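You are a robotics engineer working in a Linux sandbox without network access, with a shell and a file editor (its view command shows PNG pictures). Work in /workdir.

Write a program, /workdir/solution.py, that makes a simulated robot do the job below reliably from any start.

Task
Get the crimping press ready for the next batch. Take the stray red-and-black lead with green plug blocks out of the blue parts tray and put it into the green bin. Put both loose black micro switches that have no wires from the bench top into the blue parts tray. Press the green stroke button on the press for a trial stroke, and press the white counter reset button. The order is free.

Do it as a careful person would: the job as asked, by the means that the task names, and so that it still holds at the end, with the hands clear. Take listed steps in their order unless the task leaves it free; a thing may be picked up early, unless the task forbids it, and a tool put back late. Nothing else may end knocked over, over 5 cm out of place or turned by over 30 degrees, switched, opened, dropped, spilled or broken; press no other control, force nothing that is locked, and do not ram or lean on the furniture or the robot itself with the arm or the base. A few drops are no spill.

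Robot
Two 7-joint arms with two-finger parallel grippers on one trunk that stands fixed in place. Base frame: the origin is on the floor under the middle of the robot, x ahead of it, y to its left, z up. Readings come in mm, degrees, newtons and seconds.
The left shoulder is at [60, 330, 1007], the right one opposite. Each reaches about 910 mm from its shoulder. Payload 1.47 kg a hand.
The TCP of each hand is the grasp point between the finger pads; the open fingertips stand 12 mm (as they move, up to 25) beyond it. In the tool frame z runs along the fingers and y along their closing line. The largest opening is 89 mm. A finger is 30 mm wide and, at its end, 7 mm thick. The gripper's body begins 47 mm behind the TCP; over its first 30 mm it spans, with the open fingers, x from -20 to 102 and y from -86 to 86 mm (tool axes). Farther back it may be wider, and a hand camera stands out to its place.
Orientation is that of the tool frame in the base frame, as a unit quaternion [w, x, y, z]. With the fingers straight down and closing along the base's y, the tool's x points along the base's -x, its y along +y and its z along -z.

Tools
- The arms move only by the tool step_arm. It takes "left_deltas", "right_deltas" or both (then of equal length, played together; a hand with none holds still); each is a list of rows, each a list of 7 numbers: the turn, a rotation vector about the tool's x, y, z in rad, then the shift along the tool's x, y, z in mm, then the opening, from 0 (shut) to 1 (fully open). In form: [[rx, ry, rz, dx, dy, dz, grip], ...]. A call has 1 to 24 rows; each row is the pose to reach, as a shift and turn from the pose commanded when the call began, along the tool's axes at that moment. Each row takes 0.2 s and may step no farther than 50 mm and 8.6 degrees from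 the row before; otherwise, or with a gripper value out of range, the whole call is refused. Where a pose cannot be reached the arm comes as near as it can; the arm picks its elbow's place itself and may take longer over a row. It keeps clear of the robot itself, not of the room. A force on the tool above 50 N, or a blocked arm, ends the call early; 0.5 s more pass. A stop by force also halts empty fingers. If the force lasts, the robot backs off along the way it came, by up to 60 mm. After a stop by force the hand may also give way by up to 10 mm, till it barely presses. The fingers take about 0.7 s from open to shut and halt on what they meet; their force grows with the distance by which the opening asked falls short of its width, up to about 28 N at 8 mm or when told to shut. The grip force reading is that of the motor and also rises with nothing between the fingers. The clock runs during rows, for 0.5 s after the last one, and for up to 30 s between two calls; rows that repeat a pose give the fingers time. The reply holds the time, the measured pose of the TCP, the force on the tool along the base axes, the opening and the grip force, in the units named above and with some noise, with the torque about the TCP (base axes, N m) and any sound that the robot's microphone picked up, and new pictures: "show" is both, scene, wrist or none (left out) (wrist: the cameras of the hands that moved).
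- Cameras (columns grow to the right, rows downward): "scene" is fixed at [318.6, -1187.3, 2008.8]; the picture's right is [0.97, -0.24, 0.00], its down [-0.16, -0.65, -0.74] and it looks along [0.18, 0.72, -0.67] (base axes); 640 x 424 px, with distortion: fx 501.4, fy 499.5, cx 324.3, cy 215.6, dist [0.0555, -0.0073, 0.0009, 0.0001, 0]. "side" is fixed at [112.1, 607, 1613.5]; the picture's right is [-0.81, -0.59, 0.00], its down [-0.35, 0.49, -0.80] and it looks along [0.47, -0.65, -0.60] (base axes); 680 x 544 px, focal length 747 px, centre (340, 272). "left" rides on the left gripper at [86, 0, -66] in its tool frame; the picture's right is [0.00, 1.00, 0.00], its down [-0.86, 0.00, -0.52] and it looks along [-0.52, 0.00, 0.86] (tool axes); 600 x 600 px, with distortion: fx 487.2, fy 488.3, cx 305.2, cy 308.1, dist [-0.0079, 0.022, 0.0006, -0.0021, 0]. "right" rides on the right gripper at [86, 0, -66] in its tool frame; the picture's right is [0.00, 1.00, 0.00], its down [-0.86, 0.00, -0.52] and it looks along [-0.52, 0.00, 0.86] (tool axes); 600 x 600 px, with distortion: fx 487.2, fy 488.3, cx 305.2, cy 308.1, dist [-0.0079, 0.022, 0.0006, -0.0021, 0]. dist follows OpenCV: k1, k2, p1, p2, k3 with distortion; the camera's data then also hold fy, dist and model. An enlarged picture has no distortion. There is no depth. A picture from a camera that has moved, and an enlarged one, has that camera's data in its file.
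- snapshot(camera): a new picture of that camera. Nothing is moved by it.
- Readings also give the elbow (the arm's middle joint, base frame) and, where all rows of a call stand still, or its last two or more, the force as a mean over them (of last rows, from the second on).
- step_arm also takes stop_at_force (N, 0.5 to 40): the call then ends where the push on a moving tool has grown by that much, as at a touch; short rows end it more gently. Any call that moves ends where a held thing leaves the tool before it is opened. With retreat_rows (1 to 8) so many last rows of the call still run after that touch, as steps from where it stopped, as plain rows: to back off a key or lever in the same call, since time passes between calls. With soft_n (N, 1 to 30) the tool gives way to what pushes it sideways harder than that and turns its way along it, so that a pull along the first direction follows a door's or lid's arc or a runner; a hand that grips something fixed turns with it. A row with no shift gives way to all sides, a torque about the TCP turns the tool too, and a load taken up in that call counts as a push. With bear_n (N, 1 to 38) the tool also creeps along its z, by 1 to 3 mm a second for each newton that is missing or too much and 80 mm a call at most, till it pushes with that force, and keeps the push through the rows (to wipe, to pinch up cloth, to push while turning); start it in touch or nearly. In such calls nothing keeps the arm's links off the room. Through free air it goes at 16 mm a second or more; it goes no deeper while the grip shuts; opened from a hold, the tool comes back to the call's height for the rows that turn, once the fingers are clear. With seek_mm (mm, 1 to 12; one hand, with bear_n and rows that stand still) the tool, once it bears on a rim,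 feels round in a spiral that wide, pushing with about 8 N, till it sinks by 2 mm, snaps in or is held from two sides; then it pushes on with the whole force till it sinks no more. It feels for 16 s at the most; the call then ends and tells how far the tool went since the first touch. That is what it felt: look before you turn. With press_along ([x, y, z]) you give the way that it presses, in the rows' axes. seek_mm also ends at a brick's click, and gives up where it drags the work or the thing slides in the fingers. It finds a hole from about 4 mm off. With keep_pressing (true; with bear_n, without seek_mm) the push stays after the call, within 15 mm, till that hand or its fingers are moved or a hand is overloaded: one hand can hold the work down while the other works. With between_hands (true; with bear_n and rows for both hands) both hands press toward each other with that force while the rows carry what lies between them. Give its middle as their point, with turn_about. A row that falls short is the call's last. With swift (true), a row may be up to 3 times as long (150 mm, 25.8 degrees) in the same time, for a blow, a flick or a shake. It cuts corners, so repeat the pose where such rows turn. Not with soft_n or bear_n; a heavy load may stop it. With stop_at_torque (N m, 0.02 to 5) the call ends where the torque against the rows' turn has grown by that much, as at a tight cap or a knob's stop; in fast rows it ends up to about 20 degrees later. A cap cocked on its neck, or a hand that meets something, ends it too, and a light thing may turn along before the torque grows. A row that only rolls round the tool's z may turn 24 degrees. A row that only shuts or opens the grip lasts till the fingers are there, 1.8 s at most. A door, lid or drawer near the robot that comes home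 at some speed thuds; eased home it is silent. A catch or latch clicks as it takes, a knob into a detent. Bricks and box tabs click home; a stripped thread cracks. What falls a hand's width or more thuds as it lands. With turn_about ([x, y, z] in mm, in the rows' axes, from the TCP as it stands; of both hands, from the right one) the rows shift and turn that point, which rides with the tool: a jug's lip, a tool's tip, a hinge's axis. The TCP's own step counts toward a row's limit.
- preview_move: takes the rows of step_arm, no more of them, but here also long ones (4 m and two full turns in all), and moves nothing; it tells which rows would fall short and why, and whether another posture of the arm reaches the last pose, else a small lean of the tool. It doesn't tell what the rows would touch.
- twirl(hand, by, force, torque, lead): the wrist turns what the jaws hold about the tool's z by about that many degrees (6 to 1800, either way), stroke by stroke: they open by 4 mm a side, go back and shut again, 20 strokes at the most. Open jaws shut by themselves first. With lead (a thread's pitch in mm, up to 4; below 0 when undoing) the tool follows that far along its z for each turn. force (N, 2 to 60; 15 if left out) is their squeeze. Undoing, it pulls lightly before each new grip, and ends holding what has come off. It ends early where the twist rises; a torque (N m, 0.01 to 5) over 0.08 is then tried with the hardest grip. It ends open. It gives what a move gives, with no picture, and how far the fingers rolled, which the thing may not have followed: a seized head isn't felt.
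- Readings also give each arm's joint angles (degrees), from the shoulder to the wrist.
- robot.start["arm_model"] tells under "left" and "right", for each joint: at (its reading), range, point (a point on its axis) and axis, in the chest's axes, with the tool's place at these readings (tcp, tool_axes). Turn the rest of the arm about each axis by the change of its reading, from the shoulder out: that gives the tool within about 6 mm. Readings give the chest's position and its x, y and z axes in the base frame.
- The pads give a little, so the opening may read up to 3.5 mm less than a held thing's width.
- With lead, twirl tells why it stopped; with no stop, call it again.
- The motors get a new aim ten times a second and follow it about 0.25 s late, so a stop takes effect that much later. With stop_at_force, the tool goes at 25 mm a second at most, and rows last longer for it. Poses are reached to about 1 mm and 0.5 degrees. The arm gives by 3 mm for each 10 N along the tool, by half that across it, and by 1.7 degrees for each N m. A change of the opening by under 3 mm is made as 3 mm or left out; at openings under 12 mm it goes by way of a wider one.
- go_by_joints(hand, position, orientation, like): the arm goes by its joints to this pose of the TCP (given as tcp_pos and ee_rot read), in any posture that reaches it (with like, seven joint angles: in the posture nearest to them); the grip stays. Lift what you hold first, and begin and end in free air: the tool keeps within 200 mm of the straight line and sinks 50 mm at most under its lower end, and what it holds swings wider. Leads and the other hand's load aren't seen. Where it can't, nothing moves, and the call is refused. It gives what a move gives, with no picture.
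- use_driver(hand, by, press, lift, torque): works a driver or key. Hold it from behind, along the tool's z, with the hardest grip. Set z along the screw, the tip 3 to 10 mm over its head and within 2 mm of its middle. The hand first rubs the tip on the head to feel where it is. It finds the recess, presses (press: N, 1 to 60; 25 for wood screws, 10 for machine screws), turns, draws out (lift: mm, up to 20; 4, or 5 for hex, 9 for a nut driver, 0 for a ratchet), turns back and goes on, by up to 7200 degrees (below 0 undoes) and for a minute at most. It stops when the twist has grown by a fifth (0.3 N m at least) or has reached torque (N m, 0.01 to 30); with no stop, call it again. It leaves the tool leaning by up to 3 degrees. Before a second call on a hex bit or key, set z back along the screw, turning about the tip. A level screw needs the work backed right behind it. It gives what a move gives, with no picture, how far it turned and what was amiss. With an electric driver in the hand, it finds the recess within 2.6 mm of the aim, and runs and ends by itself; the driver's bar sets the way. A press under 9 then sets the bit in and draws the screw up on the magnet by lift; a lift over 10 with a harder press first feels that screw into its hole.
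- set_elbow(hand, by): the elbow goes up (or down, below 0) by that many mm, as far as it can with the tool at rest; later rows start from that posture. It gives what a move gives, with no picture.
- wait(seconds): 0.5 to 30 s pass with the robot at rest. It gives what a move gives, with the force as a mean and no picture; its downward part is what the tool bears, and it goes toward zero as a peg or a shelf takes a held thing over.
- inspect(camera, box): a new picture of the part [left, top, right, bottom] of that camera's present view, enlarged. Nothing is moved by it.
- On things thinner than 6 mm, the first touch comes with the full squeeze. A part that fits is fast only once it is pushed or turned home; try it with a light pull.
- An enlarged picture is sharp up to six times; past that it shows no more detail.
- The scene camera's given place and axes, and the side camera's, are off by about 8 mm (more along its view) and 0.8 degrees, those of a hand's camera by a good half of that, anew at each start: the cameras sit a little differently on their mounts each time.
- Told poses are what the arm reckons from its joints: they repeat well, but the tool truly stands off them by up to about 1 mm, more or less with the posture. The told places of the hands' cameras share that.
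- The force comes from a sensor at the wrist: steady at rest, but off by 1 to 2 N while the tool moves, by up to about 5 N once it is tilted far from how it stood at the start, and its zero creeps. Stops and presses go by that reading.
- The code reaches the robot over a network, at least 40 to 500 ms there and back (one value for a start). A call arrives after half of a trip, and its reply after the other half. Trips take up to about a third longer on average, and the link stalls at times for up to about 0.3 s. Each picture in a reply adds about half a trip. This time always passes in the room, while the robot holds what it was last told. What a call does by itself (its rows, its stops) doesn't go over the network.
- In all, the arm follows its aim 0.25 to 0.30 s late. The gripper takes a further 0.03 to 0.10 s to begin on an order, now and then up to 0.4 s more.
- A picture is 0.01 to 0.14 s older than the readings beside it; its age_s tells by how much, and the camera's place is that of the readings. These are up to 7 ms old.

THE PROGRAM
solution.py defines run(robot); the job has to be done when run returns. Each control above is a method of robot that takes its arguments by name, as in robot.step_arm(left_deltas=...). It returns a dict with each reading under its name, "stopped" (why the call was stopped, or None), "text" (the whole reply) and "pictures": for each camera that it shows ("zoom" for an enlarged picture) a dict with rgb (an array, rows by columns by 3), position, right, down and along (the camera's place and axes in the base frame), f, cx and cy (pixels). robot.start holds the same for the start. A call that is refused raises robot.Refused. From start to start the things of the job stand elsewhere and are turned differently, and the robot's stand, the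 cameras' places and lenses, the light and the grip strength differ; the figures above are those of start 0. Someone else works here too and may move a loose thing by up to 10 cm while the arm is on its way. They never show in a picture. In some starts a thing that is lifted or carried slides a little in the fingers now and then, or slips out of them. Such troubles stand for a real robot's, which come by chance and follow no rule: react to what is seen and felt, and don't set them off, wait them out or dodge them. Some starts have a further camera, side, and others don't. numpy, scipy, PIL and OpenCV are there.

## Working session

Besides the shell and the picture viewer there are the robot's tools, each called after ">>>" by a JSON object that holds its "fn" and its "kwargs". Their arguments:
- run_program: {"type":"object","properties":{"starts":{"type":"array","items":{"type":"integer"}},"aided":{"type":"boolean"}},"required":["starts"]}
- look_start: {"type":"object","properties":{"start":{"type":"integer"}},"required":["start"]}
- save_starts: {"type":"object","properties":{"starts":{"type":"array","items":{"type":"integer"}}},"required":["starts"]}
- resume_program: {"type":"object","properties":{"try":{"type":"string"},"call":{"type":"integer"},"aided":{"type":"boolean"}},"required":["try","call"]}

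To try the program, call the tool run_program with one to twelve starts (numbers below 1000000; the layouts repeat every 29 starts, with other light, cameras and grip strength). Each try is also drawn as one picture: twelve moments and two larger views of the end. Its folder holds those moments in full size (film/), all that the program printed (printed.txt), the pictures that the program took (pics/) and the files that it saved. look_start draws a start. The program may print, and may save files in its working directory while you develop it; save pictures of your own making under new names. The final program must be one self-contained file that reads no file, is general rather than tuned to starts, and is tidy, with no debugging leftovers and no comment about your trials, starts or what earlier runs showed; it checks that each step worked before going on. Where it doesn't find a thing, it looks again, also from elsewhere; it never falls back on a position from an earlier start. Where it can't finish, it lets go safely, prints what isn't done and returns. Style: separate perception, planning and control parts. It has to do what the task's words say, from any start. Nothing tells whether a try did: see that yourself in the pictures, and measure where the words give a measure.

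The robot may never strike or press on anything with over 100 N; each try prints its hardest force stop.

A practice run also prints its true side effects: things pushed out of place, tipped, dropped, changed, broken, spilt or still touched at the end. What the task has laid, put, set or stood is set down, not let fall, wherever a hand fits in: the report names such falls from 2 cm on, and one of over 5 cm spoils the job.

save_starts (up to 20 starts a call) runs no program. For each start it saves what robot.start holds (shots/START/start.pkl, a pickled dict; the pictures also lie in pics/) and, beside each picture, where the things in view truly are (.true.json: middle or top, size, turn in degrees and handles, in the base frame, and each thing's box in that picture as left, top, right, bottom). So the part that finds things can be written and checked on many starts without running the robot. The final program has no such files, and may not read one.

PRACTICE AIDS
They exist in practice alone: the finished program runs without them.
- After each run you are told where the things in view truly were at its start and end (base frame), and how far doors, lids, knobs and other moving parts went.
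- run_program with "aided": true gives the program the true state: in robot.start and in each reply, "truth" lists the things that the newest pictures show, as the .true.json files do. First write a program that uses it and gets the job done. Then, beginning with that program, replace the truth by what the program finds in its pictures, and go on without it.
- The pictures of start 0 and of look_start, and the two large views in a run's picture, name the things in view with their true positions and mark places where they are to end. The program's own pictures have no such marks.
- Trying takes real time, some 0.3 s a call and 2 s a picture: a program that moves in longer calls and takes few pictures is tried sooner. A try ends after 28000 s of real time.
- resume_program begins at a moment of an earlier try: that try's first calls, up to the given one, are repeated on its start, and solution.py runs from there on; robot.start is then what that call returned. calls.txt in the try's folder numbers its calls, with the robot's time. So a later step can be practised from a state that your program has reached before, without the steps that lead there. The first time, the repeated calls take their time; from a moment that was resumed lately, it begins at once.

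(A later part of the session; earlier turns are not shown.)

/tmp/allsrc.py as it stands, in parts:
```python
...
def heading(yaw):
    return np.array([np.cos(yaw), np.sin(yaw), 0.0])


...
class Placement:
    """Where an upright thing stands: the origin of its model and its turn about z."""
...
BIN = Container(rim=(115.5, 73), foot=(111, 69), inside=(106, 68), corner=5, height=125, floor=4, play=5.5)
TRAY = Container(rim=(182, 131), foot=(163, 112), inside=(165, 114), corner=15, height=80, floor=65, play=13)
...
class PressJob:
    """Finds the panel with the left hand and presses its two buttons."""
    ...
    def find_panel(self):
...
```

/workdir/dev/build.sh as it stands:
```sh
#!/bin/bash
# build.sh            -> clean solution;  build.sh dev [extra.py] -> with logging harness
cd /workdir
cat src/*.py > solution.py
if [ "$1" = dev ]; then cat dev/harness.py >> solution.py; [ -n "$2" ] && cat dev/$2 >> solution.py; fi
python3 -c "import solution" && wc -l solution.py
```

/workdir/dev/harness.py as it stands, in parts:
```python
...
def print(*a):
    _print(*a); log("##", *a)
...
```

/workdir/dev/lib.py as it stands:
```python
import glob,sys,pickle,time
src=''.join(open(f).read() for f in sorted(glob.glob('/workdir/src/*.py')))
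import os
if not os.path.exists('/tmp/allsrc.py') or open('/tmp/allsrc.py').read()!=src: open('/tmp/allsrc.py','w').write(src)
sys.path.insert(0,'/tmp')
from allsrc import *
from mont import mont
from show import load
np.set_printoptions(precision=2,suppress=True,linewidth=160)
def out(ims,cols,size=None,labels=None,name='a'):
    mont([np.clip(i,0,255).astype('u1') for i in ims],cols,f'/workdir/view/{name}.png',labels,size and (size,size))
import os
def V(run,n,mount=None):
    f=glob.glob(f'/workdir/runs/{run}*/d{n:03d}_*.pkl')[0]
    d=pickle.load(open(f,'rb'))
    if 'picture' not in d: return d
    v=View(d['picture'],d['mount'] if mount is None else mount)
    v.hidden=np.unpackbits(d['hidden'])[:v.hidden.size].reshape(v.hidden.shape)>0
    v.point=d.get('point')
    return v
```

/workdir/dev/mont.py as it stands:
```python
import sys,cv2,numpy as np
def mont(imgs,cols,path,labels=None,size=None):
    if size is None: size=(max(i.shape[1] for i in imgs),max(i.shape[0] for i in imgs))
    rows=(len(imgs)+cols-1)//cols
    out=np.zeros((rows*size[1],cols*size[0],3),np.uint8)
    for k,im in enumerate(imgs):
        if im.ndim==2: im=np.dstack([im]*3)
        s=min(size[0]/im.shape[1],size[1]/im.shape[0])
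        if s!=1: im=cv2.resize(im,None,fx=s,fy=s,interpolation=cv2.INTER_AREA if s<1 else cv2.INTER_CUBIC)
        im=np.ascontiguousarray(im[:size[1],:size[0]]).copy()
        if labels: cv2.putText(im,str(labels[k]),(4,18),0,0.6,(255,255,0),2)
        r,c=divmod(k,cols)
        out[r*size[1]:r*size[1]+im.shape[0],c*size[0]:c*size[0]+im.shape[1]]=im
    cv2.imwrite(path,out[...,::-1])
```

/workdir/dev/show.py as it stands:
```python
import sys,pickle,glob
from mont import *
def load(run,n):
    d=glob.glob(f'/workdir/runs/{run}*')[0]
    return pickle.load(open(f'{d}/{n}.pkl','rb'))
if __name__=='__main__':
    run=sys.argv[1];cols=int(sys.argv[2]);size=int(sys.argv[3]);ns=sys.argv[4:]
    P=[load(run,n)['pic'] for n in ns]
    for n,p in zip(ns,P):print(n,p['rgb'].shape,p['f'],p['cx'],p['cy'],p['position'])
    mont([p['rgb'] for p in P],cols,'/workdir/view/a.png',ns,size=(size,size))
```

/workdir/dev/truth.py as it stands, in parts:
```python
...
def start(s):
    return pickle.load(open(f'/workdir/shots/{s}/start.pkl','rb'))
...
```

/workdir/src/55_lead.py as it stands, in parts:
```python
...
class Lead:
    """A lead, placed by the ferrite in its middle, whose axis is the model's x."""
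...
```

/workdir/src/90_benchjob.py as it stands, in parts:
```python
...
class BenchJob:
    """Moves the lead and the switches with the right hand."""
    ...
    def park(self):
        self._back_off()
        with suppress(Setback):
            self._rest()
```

```bash
cd /workdir && mkdir -p backup/017 && cp src/*.py backup/017/ && cat > dev/x8.py <<'E'

# ---- practice only: stale beliefs stand in for things that were moved ----
_rng = None
_once = set()
def _shift(key, lo=25, hi=90):
    if key in _once: return None
    _once.add(key)
    s = _rng.uniform(lo, hi) * heading(_rng.uniform(0, 2 * np.pi)); print("FALSIFIED", key, s); return s
_put0, _carry0, _takel0, _run0 = BenchJob._put, BenchJob._carry_switch, BenchJob._take_lead, run
def _put(self, model, *a):
    s = _shift("tray" if model is TRAY else "bin", 15, 90 if model is BIN else 50)
    if s is not None:
        p = self.cell.places[model]; self.cell.places[model] = Placement(p.origin + s, p.yaw + _rng.uniform(-.15, .15))
    return _put0(self, model, *a)
def _carry(self, switch, close):
    s = _shift("switch", 10, 60)
    return _carry0(self, switch if s is None else replace(switch, centre=switch.centre + s), close)
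def _takel(self, lead):
    s = _shift("lead", 10, 45)
    return _takel0(self, lead if s is None else Lead(Placement(lead.ferrite.origin + s, lead.ferrite.yaw), lead.likeness, lead.outline + s))
BenchJob._put, BenchJob._carry_switch, BenchJob._take_lead = _put, _carry, _takel
def run(robot):
    global _rng
    _rng = np.random.default_rng(int(np.asarray(robot.start["pictures"]["right"]["rgb"]).sum()))
    press = PressJob(robot); press.find_panel(); press.park()
    bench = BenchJob(robot, press.panel.press)
    for step in (bench.move_lead, bench.move_switch, bench.move_switch):
        try: step()
        except Unfinished as e: print("Not done", e)
    bench.park()
E
dev/build.sh dev x8.py
```

```text
1909 solution.py
```

>>> {"fn": "run_program", "kwargs": {"starts": [0,3,6,9,12,24], "aided": true}}

```text
start 0: the program ran to its end; ended at 763 s after 299 calls; force stops 0; side effects: none; picture: runs/018_start0/film.png
truly, at the start (base frame, mm): ferrite of the front lead middle [728.0, -62.0, 822.0], turned -76.0 degrees; parts bin middle [544.0, -489.0, 812.0], turned -53.0 degrees; spare micro switch middle [479.0, -303.0, 753.0], turned -162.0 degrees; parts tray middle [754.0, -39.0, 790.0], turned -78.0 degrees; spare micro switch middle [677.0, -305.0, 753.0], turned -12.0 degrees; stroke button middle [610.0, 198.0, 1128.0], slid to -0.0 (shut 0.0, open 4.0); counter reset button middle [610.0, 248.0, 1128.0], slid to -0.0 (shut 0.0, open 4.0); press power switch middle [606.0, 299.0, 1128.0], turned to 90.0 degrees (shut 0.0, open 90.0); terminal reel middle [569.0, 300.0, 1500.0], turned to 0.0 degrees (shut -190.0, open 360.0); press ram middle [619.0, 237.0, 944.0], slid to 0.0 (shut 0.0, open 30.0)
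truly, at the end (base frame, mm): ferrite of the front lead middle [555.0, -490.0, 761.0], turned -163.0 degrees; parts bin middle [546.0, -488.0, 812.0], turned -53.0 degrees; spare micro switch middle [703.0, -86.0, 818.0], turned -162.0 degrees; parts tray middle [754.0, -39.0, 790.0], turned -78.0 degrees; spare micro switch middle [715.0, -144.0, 818.0], turned -76.0 degrees; stroke button middle [610.0, 198.0, 1128.0], slid to -0.0 (shut 0.0, open 4.0); counter reset button middle [610.0, 248.0, 1128.0], slid to -0.0 (shut 0.0, open 4.0); press power switch middle [606.0, 299.0, 1128.0], turned to 90.0 degrees (shut 0.0, open 90.0); terminal reel middle [569.0, 300.0, 1500.0], turned to 0.0 degrees (shut -190.0, open 360.0)
truly, parts that move: stroke button slides from 0 (shut) to 4 (open) mm: -0 at the start, -0 to -0 on the way, -0 at the end; counter reset button slides from 0 (shut) to 4 (open) mm: -0 at the start, -0 to -0 on the way, -0 at the end; press power switch turns from 0 (shut) to 90 (open) degrees: 90 at the start, 90 to 90 on the way, 90 at the end; terminal reel turns from -190 (shut) to 360 (open) degrees: 0 at the start, 0 to 0 on the way, 0 at the end; press ram slides from 0 (shut) to 30 (open) mm: 0 at the start, 0 to 0 on the way, 0 at the end; sixteenth switch lever turns from 0 (shut) to 16 (open) degrees: -0 at the start, -0 to -0 on the way, -0 at the end; ninth switch lever turns from 0 (shut) to 16 (open) degrees: -0 at the start, -0 to -0 on the way, -0 at the end; fourteenth switch lever turns from 0 (shut) to 16 (open) degrees: -0 at the start, -0 to -0 on the way, -0 at the end
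FALSIFIED lead [ 18.9 -39.9   0. ]
lead: it has moved
FALSIFIED bin [-60.5  -8.3   0. ]
lead: the tray or the bin was not found
lead: it has moved
FALSIFIED switch [16.1 39.1  0. ]
switch: the grasp missed
FALSIFIED tray [17.2 22.1  0. ]

start 3: the program ran to its end; ended at 504 s after 207 calls; force stops 0; side effects: none; picture: runs/018_start3/film.png
truly, at the start (base frame, mm): ferrite of the front lead middle [724.0, -19.0, 822.0], turned -69.0 degrees; parts bin middle [513.0, -557.0, 812.0], turned -162.0 degrees; spare micro switch middle [602.0, -340.0, 753.0], turned -93.0 degrees; parts tray middle [754.0, 11.0, 790.0], turned -78.0 degrees; spare micro switch middle [552.0, -335.0, 753.0], turned 147.0 degrees; stroke button middle [610.0, 248.0, 1128.0], slid to -0.0 (shut 0.0, open 4.0); counter reset button middle [610.0, 298.0, 1128.0], slid to -0.0 (shut 0.0, open 4.0); press power switch middle [606.0, 349.0, 1128.0], turned to 90.0 degrees (shut 0.0, open 90.0); terminal reel middle [569.0, 350.0, 1500.0], turned to 0.0 degrees (shut -190.0, open 360.0); press ram middle [619.0, 287.0, 944.0], slid to 0.0 (shut 0.0, open 30.0)
truly, at the end (base frame, mm): ferrite of the front lead middle [488.0, -511.0, 763.0], turned 107.0 degrees; parts bin middle [512.0, -557.0, 812.0], turned -161.0 degrees; spare micro switch middle [754.0, -99.0, 818.0], turned -92.0 degrees; parts tray middle [754.0, 11.0, 790.0], turned -78.0 degrees; spare micro switch middle [708.0, -73.0, 818.0], turned 110.0 degrees; stroke button middle [610.0, 248.0, 1128.0], slid to -0.0 (shut 0.0, open 4.0); counter reset button middle [610.0, 298.0, 1128.0], slid to -0.0 (shut 0.0, open 4.0); press power switch middle [606.0, 349.0, 1128.0], turned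 to 90.0 degrees (shut 0.0, open 90.0); plug block middle [435.0, -458.0, 829.0], turned 113.0 degrees; plug block middle [446.0, -471.0, 809.0], turned 164.0 degrees; black wire middle [457.0, -481.0, 788.0]; terminal reel middle [569.0, 350.0, 1500.0], turned to 0.0 degrees (shut -190.0, open 360.0); red wire middle [466.0, -480.0, 777.0]; press ram middle [619.0, 287.0, 944.0], slid to 0.0 (shut 0.0, open 30.0)
truly, parts that move: stroke button slides from 0 (shut) to 4 (open) mm: -0 at the start, -0 to -0 on the way, -0 at the end; counter reset button slides from 0 (shut) to 4 (open) mm: -0 at the start, -0 to -0 on the way, -0 at the end; press power switch turns from 0 (shut) to 90 (open) degrees: 90 at the start, 90 to 90 on the way, 90 at the end; terminal reel turns from -190 (shut) to 360 (open) degrees: 0 at the start, 0 to 0 on the way, 0 at the end; press ram slides from 0 (shut) to 30 (open) mm: 0 at the start, 0 to 0 on the way, 0 at the end; sixteenth switch lever turns from 0 (shut) to 16 (open) degrees: -0 at the start, -0 to -0 on the way, -0 at the end; ninth switch lever turns from 0 (shut) to 16 (open) degrees: -0 at the start, -0 to -0 on the way, -0 at the end; seventh switch lever turns from 0 (shut) to 16 (open) degrees: -0 at the start, -0 to -0 on the way, -0 at the end
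FALSIFIED lead [ -7.6 -32.2   0. ]
lead: it has moved
FALSIFIED bin [-24.9  46.8   0. ]
FALSIFIED switch [25.9 10.9  0. ]
switch: it has moved
FALSIFIED tray [-29.7  30.1   0. ]

start 6: the program ran to its end; ended at 1067 s after 365 calls; force stops 0; side effects: none; picture: runs/018_start6/film.png
truly, at the start (base frame, mm): ferrite of the front lead middle [674.0, -115.0, 822.0], turned -74.0 degrees; parts bin middle [484.0, -512.0, 812.0], turned 77.0 degrees; spare micro switch middle [388.0, -218.0, 753.0], turned 46.0 degrees; parts tray middle [705.0, -89.0, 790.0], turned -78.0 degrees; spare micro switch middle [370.0, -266.0, 753.0], turned 48.0 degrees; stroke button middle [560.0, 148.0, 1128.0], slid to -0.0 (shut 0.0, open 4.0); counter reset button middle [560.0, 198.0, 1128.0], slid to -0.0 (shut 0.0, open 4.0); press power switch middle [556.0, 249.0, 1128.0], turned to 90.0 degrees (shut 0.0, open 90.0); terminal reel middle [519.0, 250.0, 1500.0], turned to 0.0 degrees (shut -190.0, open 360.0); press ram middle [569.0, 187.0, 944.0], slid to 0.0 (shut 0.0, open 30.0)
truly, at the end (base frame, mm): ferrite of the front lead middle [398.0, -585.0, 853.0], turned 77.0 degrees; parts bin middle [484.0, -512.0, 813.0], turned 77.0 degrees; spare micro switch middle [652.0, -136.0, 818.0], turned 46.0 degrees; parts tray middle [705.0, -89.0, 790.0], turned -78.0 degrees; spare micro switch middle [667.0, -205.0, 818.0], turned -82.0 degrees; stroke button middle [560.0, 148.0, 1128.0], slid to -0.0 (shut 0.0, open 4.0); counter reset button middle [560.0, 198.0, 1128.0], slid to -0.0 (shut 0.0, open 4.0); plug block middle [417.0, -515.0, 889.0], turned 77.0 degrees; plug block middle [420.0, -491.0, 873.0], turned 76.0 degrees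; press power switch middle [556.0, 249.0, 1128.0], turned to 90.0 degrees (shut 0.0, open 90.0); red wire middle [408.0, -555.0, 882.0]; black wire middle [410.0, -543.0, 872.0]; terminal reel middle [519.0, 250.0, 1500.0], turned to 0.0 degrees (shut -190.0, open 360.0); tenth switch lever middle [406.0, -181.0, 753.0], turned to -0.0 degrees (shut 0.0, open 16.0); micro switch middle [468.0, -206.0, 753.0], turned -60.0 degrees; micro switch middle [406.0, -167.0, 755.0], turned -92.0 degrees
truly, parts that move: stroke button slides from 0 (shut) to 4 (open) mm: -0 at the start, -0 to -0 on the way, -0 at the end; counter reset button slides from 0 (shut) to 4 (open) mm: -0 at the start, -0 to -0 on the way, -0 at the end; press power switch turns from 0 (shut) to 90 (open) degrees: 90 at the start, 90 to 90 on the way, 90 at the end; terminal reel turns from -190 (shut) to 360 (open) degrees: 0 at the start, 0 to 0 on the way, 0 at the end; press ram slides from 0 (shut) to 30 (open) mm: 0 at the start, 0 to 0 on the way, 0 at the end; ninth switch lever turns from 0 (shut) to 16 (open) degrees: -0 at the start, -0 to -0 on the way, -0 at the end; fourteenth switch lever turns from 0 (shut) to 16 (open) degrees: -0 at the start, -0 to -0 on the way, -0 at the end; first switch lever turns from 0 (shut) to 16 (open) degrees: -0 at the start, -0 to -0 on the way, -0 at the end
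FALSIFIED lead [-15.7 -25.9   0. ]
lead: it has moved
FALSIFIED bin [-32.4  11.9   0. ]
lead: the tray or the bin was not found
lead: the lead was not found
lead: the lead was not found
lead: the lead was not found
lead: the lead was not found
lead: the lead was not found
Not done gave up after 7 attempts
FALSIFIED switch [  4.1 -16.9   0. ]
switch: the grasp missed
FALSIFIED tray [-20.8 -23.2   0. ]

start 9: the program ran to its end; ended at 596 s after 262 calls; force stops 0; side effects: none; picture: runs/018_start9/film.png
truly, at the start (base frame, mm): ferrite of the front lead middle [668.0, -70.0, 822.0], turned -66.0 degrees; parts bin middle [446.0, -437.0, 812.0], turned -90.0 degrees; spare micro switch middle [370.0, -163.0, 753.0], turned -79.0 degrees; parts tray middle [704.0, -39.0, 790.0], turned -78.0 degrees; spare micro switch middle [409.0, -302.0, 753.0], turned 103.0 degrees; stroke button middle [560.0, 198.0, 1128.0], slid to -0.0 (shut 0.0, open 4.0); counter reset button middle [560.0, 248.0, 1128.0], slid to -0.0 (shut 0.0, open 4.0); terminal reel middle [519.0, 300.0, 1500.0], turned to 0.0 degrees (shut -190.0, open 360.0); press power switch middle [556.0, 299.0, 1128.0], turned to 90.0 degrees (shut 0.0, open 90.0)
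truly, at the end (base frame, mm): ferrite of the front lead middle [433.0, -436.0, 761.0], turned -12.0 degrees; parts bin middle [445.0, -436.0, 812.0], turned -91.0 degrees; spare micro switch middle [659.0, -122.0, 818.0], turned 102.0 degrees; parts tray middle [704.0, -39.0, 790.0], turned -78.0 degrees; spare micro switch middle [690.0, -175.0, 818.0], turned 104.0 degrees; stroke button middle [560.0, 198.0, 1128.0], slid to -0.0 (shut 0.0, open 4.0); counter reset button middle [560.0, 248.0, 1128.0], slid to -0.0 (shut 0.0, open 4.0); press power switch middle [556.0, 299.0, 1128.0], turned to 90.0 degrees (shut 0.0, open 90.0); red wire end of the front lead middle [368.0, -401.0, 781.0], turned 155.0 degrees; terminal reel middle [519.0, 300.0, 1500.0], turned to 0.0 degrees (shut -190.0, open 360.0); red wire middle [396.0, -419.0, 765.0]; black wire end of the front lead middle [371.0, -394.0, 755.0], turned 144.0 degrees; black wire middle [398.0, -418.0, 759.0]; black wire middle [480.0, -416.0, 758.0]; red wire middle [476.0, -429.0, 758.0]; plug block middle [511.0, -406.0, 758.0], turned 36.0 degrees
truly, parts that move: stroke button slides from 0 (shut) to 4 (open) mm: -0 at the start, -0 to -0 on the way, -0 at the end; counter reset button slides from 0 (shut) to 4 (open) mm: -0 at the start, -0 to -0 on the way, -0 at the end; terminal reel turns from -190 (shut) to 360 (open) degrees: 0 at the start, 0 to 0 on the way, 0 at the end; press power switch turns from 0 (shut) to 90 (open) degrees: 90 at the start, 90 to 90 on the way, 90 at the end; press ram slides from 0 (shut) to 30 (open) mm: 0 at the start, 0 to 0 on the way, 0 at the end; ninth switch lever turns from 0 (shut) to 16 (open) degrees: -0 at the start, -0 to -0 on the way, -0 at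 the end; seventh switch lever turns from 0 (shut) to 16 (open) degrees: -0 at the start, -0 to -0 on the way, -0 at the end; eighth switch lever turns from 0 (shut) to 16 (open) degrees: -0 at the start, -0 to -0 on the way, -0 at the end
FALSIFIED lead [-15.9   6.8   0. ]
FALSIFIED bin [ 20.  -25.2   0. ]
lead: the tray or the bin was not found
lead: it has moved
FALSIFIED switch [-41.8 -10.9   0. ]
switch: it has moved
FALSIFIED tray [ 16.1 -15.9   0. ]

start 12: the program ran to its end; ended at 721 s after 272 calls; force stops 0; side effects: none; picture: runs/018_start12/film.png
truly, at the start (base frame, mm): ferrite of the front lead middle [688.0, -56.0, 822.0], turned -83.0 degrees; parts bin middle [529.0, -599.0, 812.0], turned -170.0 degrees; spare micro switch middle [478.0, -200.0, 753.0], turned -82.0 degrees; parts tray middle [704.0, -39.0, 790.0], turned -79.0 degrees; spare micro switch middle [620.0, -387.0, 753.0], turned -51.0 degrees; stroke button middle [560.0, 198.0, 1128.0], slid to -0.0 (shut 0.0, open 4.0); counter reset button middle [560.0, 248.0, 1128.0], slid to -0.0 (shut 0.0, open 4.0); press power switch middle [556.0, 299.0, 1128.0], turned to 90.0 degrees (shut 0.0, open 90.0); terminal reel middle [519.0, 300.0, 1500.0], turned to 0.0 degrees (shut -190.0, open 360.0); press ram middle [569.0, 237.0, 944.0], slid to 0.0 (shut 0.0, open 30.0)
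truly, at the end (base frame, mm): ferrite of the front lead middle [526.0, -593.0, 761.0], turned -78.0 degrees; parts bin middle [529.0, -599.0, 812.0], turned -170.0 degrees; spare micro switch middle [645.0, -48.0, 818.0], turned -82.0 degrees; parts tray middle [704.0, -39.0, 790.0], turned -79.0 degrees; spare micro switch middle [660.0, -120.0, 818.0], turned -75.0 degrees; stroke button middle [560.0, 198.0, 1128.0], slid to -0.0 (shut 0.0, open 4.0); counter reset button middle [560.0, 248.0, 1128.0], slid to -0.0 (shut 0.0, open 4.0); press power switch middle [556.0, 299.0, 1128.0], turned to 90.0 degrees (shut 0.0, open 90.0); terminal reel middle [519.0, 300.0, 1500.0], turned to 0.0 degrees (shut -190.0, open 360.0); press ram middle [569.0, 237.0, 944.0], slid to 0.0 (shut 0.0, open 30.0); check sheet middle [646.0, 415.0, 951.0], turned -92.0 degrees
truly, parts that move: stroke button slides from 0 (shut) to 4 (open) mm: -0 at the start, -0 to -0 on the way, -0 at the end; counter reset button slides from 0 (shut) to 4 (open) mm: -0 at the start, -0 to -0 on the way, -0 at the end; press power switch turns from 0 (shut) to 90 (open) degrees: 90 at the start, 90 to 90 on the way, 90 at the end; terminal reel turns from -190 (shut) to 360 (open) degrees: 0 at the start, 0 to 0 on the way, 0 at the end; press ram slides from 0 (shut) to 30 (open) mm: 0 at the start, 0 to 0 on the way, 0 at the end; ninth switch lever turns from 0 (shut) to 16 (open) degrees: -0 at the start, -0 to -0 on the way, -0 at the end; seventh switch lever turns from 0 (shut) to 16 (open) degrees: -0 at the start, -0 to -0 on the way, -0 at the end; eighth switch lever turns from 0 (shut) to 16 (open) degrees: -0 at the start, -0 to -0 on the way, -0 at the end
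FALSIFIED lead [26.9  1.5  0. ]
FALSIFIED bin [-24.9  77.6   0. ]
lead: the tray or the bin was not found
lead: the lead was not found
FALSIFIED switch [ 16.8 -29.5   0. ]
switch: the grasp missed
FALSIFIED tray [-32.7  -8.    0. ]

start 24: the program ran to its end; ended at 986 s after 369 calls; force stops 0; side effects: lead core was dropped, not set down; ferrite of the front lead was let fall 12 cm into its place; picture: runs/018_start24/film.png
truly, at the start (base frame, mm): ferrite of the front lead middle [724.0, 31.0, 822.0], turned -69.0 degrees; parts bin middle [479.0, -336.0, 812.0], turned -164.0 degrees; spare micro switch middle [440.0, -163.0, 753.0], turned -62.0 degrees; parts tray middle [755.0, 61.0, 790.0], turned -78.0 degrees; spare micro switch middle [617.0, -296.0, 753.0], turned -131.0 degrees; stroke button middle [610.0, 298.0, 1128.0], slid to -0.0 (shut 0.0, open 4.0); counter reset button middle [610.0, 348.0, 1128.0], slid to -0.0 (shut 0.0, open 4.0); press power switch middle [606.0, 399.0, 1128.0], turned to 90.0 degrees (shut 0.0, open 90.0); terminal reel middle [569.0, 400.0, 1500.0], turned to 0.0 degrees (shut -190.0, open 360.0)
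truly, at the end (base frame, mm): ferrite of the front lead middle [431.0, -474.0, 763.0], turned 88.0 degrees; parts bin middle [479.0, -336.0, 813.0], turned -164.0 degrees; spare micro switch middle [713.0, -22.0, 818.0], turned 107.0 degrees; parts tray middle [755.0, 61.0, 790.0], turned -78.0 degrees; spare micro switch middle [730.0, -71.0, 818.0], turned -130.0 degrees; stroke button middle [610.0, 298.0, 1128.0], slid to -0.0 (shut 0.0, open 4.0); counter reset button middle [610.0, 348.0, 1128.0], slid to -0.0 (shut 0.0, open 4.0); press power switch middle [606.0, 399.0, 1128.0], turned to 90.0 degrees (shut 0.0, open 90.0); plug block middle [399.0, -373.0, 759.0], turned 89.0 degrees; terminal reel middle [569.0, 400.0, 1500.0], turned to 0.0 degrees (shut -190.0, open 360.0); plug block middle [408.0, -391.0, 757.0], turned 111.0 degrees; black wire middle [414.0, -423.0, 757.0]; red wire middle [424.0, -429.0, 760.0]; press ram middle [619.0, 337.0, 944.0], slid to 0.0 (shut 0.0, open 30.0); black wire middle [425.0, -514.0, 756.0]; red wire middle [427.0, -516.0, 756.0]
truly, parts that move: stroke button slides from 0 (shut) to 4 (open) mm: -0 at the start, -0 to -0 on the way, -0 at the end; counter reset button slides from 0 (shut) to 4 (open) mm: -0 at the start, -0 to -0 on the way, -0 at the end; press power switch turns from 0 (shut) to 90 (open) degrees: 90 at the start, 90 to 90 on the way, 90 at the end; terminal reel turns from -190 (shut) to 360 (open) degrees: 0 at the start, 0 to 0 on the way, 0 at the end; press ram slides from 0 (shut) to 30 (open) mm: 0 at the start, 0 to 0 on the way, 0 at the end; sixteenth switch lever turns from 0 (shut) to 16 (open) degrees: -0 at the start, -0 to -0 on the way, -0 at the end; ninth switch lever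 turns from 0 (shut) to 16 (open) degrees: -0 at the start, -0 to -0 on the way, -0 at the end; seventh switch lever turns from 0 (shut) to 16 (open) degrees: -0 at the start, -0 to -0 on the way, -0 at the end
FALSIFIED lead [ 9.6 -5.1  0. ]
FALSIFIED bin [-20.5 -40.8   0. ]
lead: the tray or the bin was not found
lead: there is no room for a grasp
lead: the lead was not found
lead: there is no room for a grasp
lead: there is no room for a grasp
lead: the lead was not found
lead: there is no room for a grasp
Not done gave up after 7 attempts
FALSIFIED switch [ 7.5 34.9  0. ]
switch: the grasp missed
FALSIFIED tray [ 22.8 -12.2   0. ]
```

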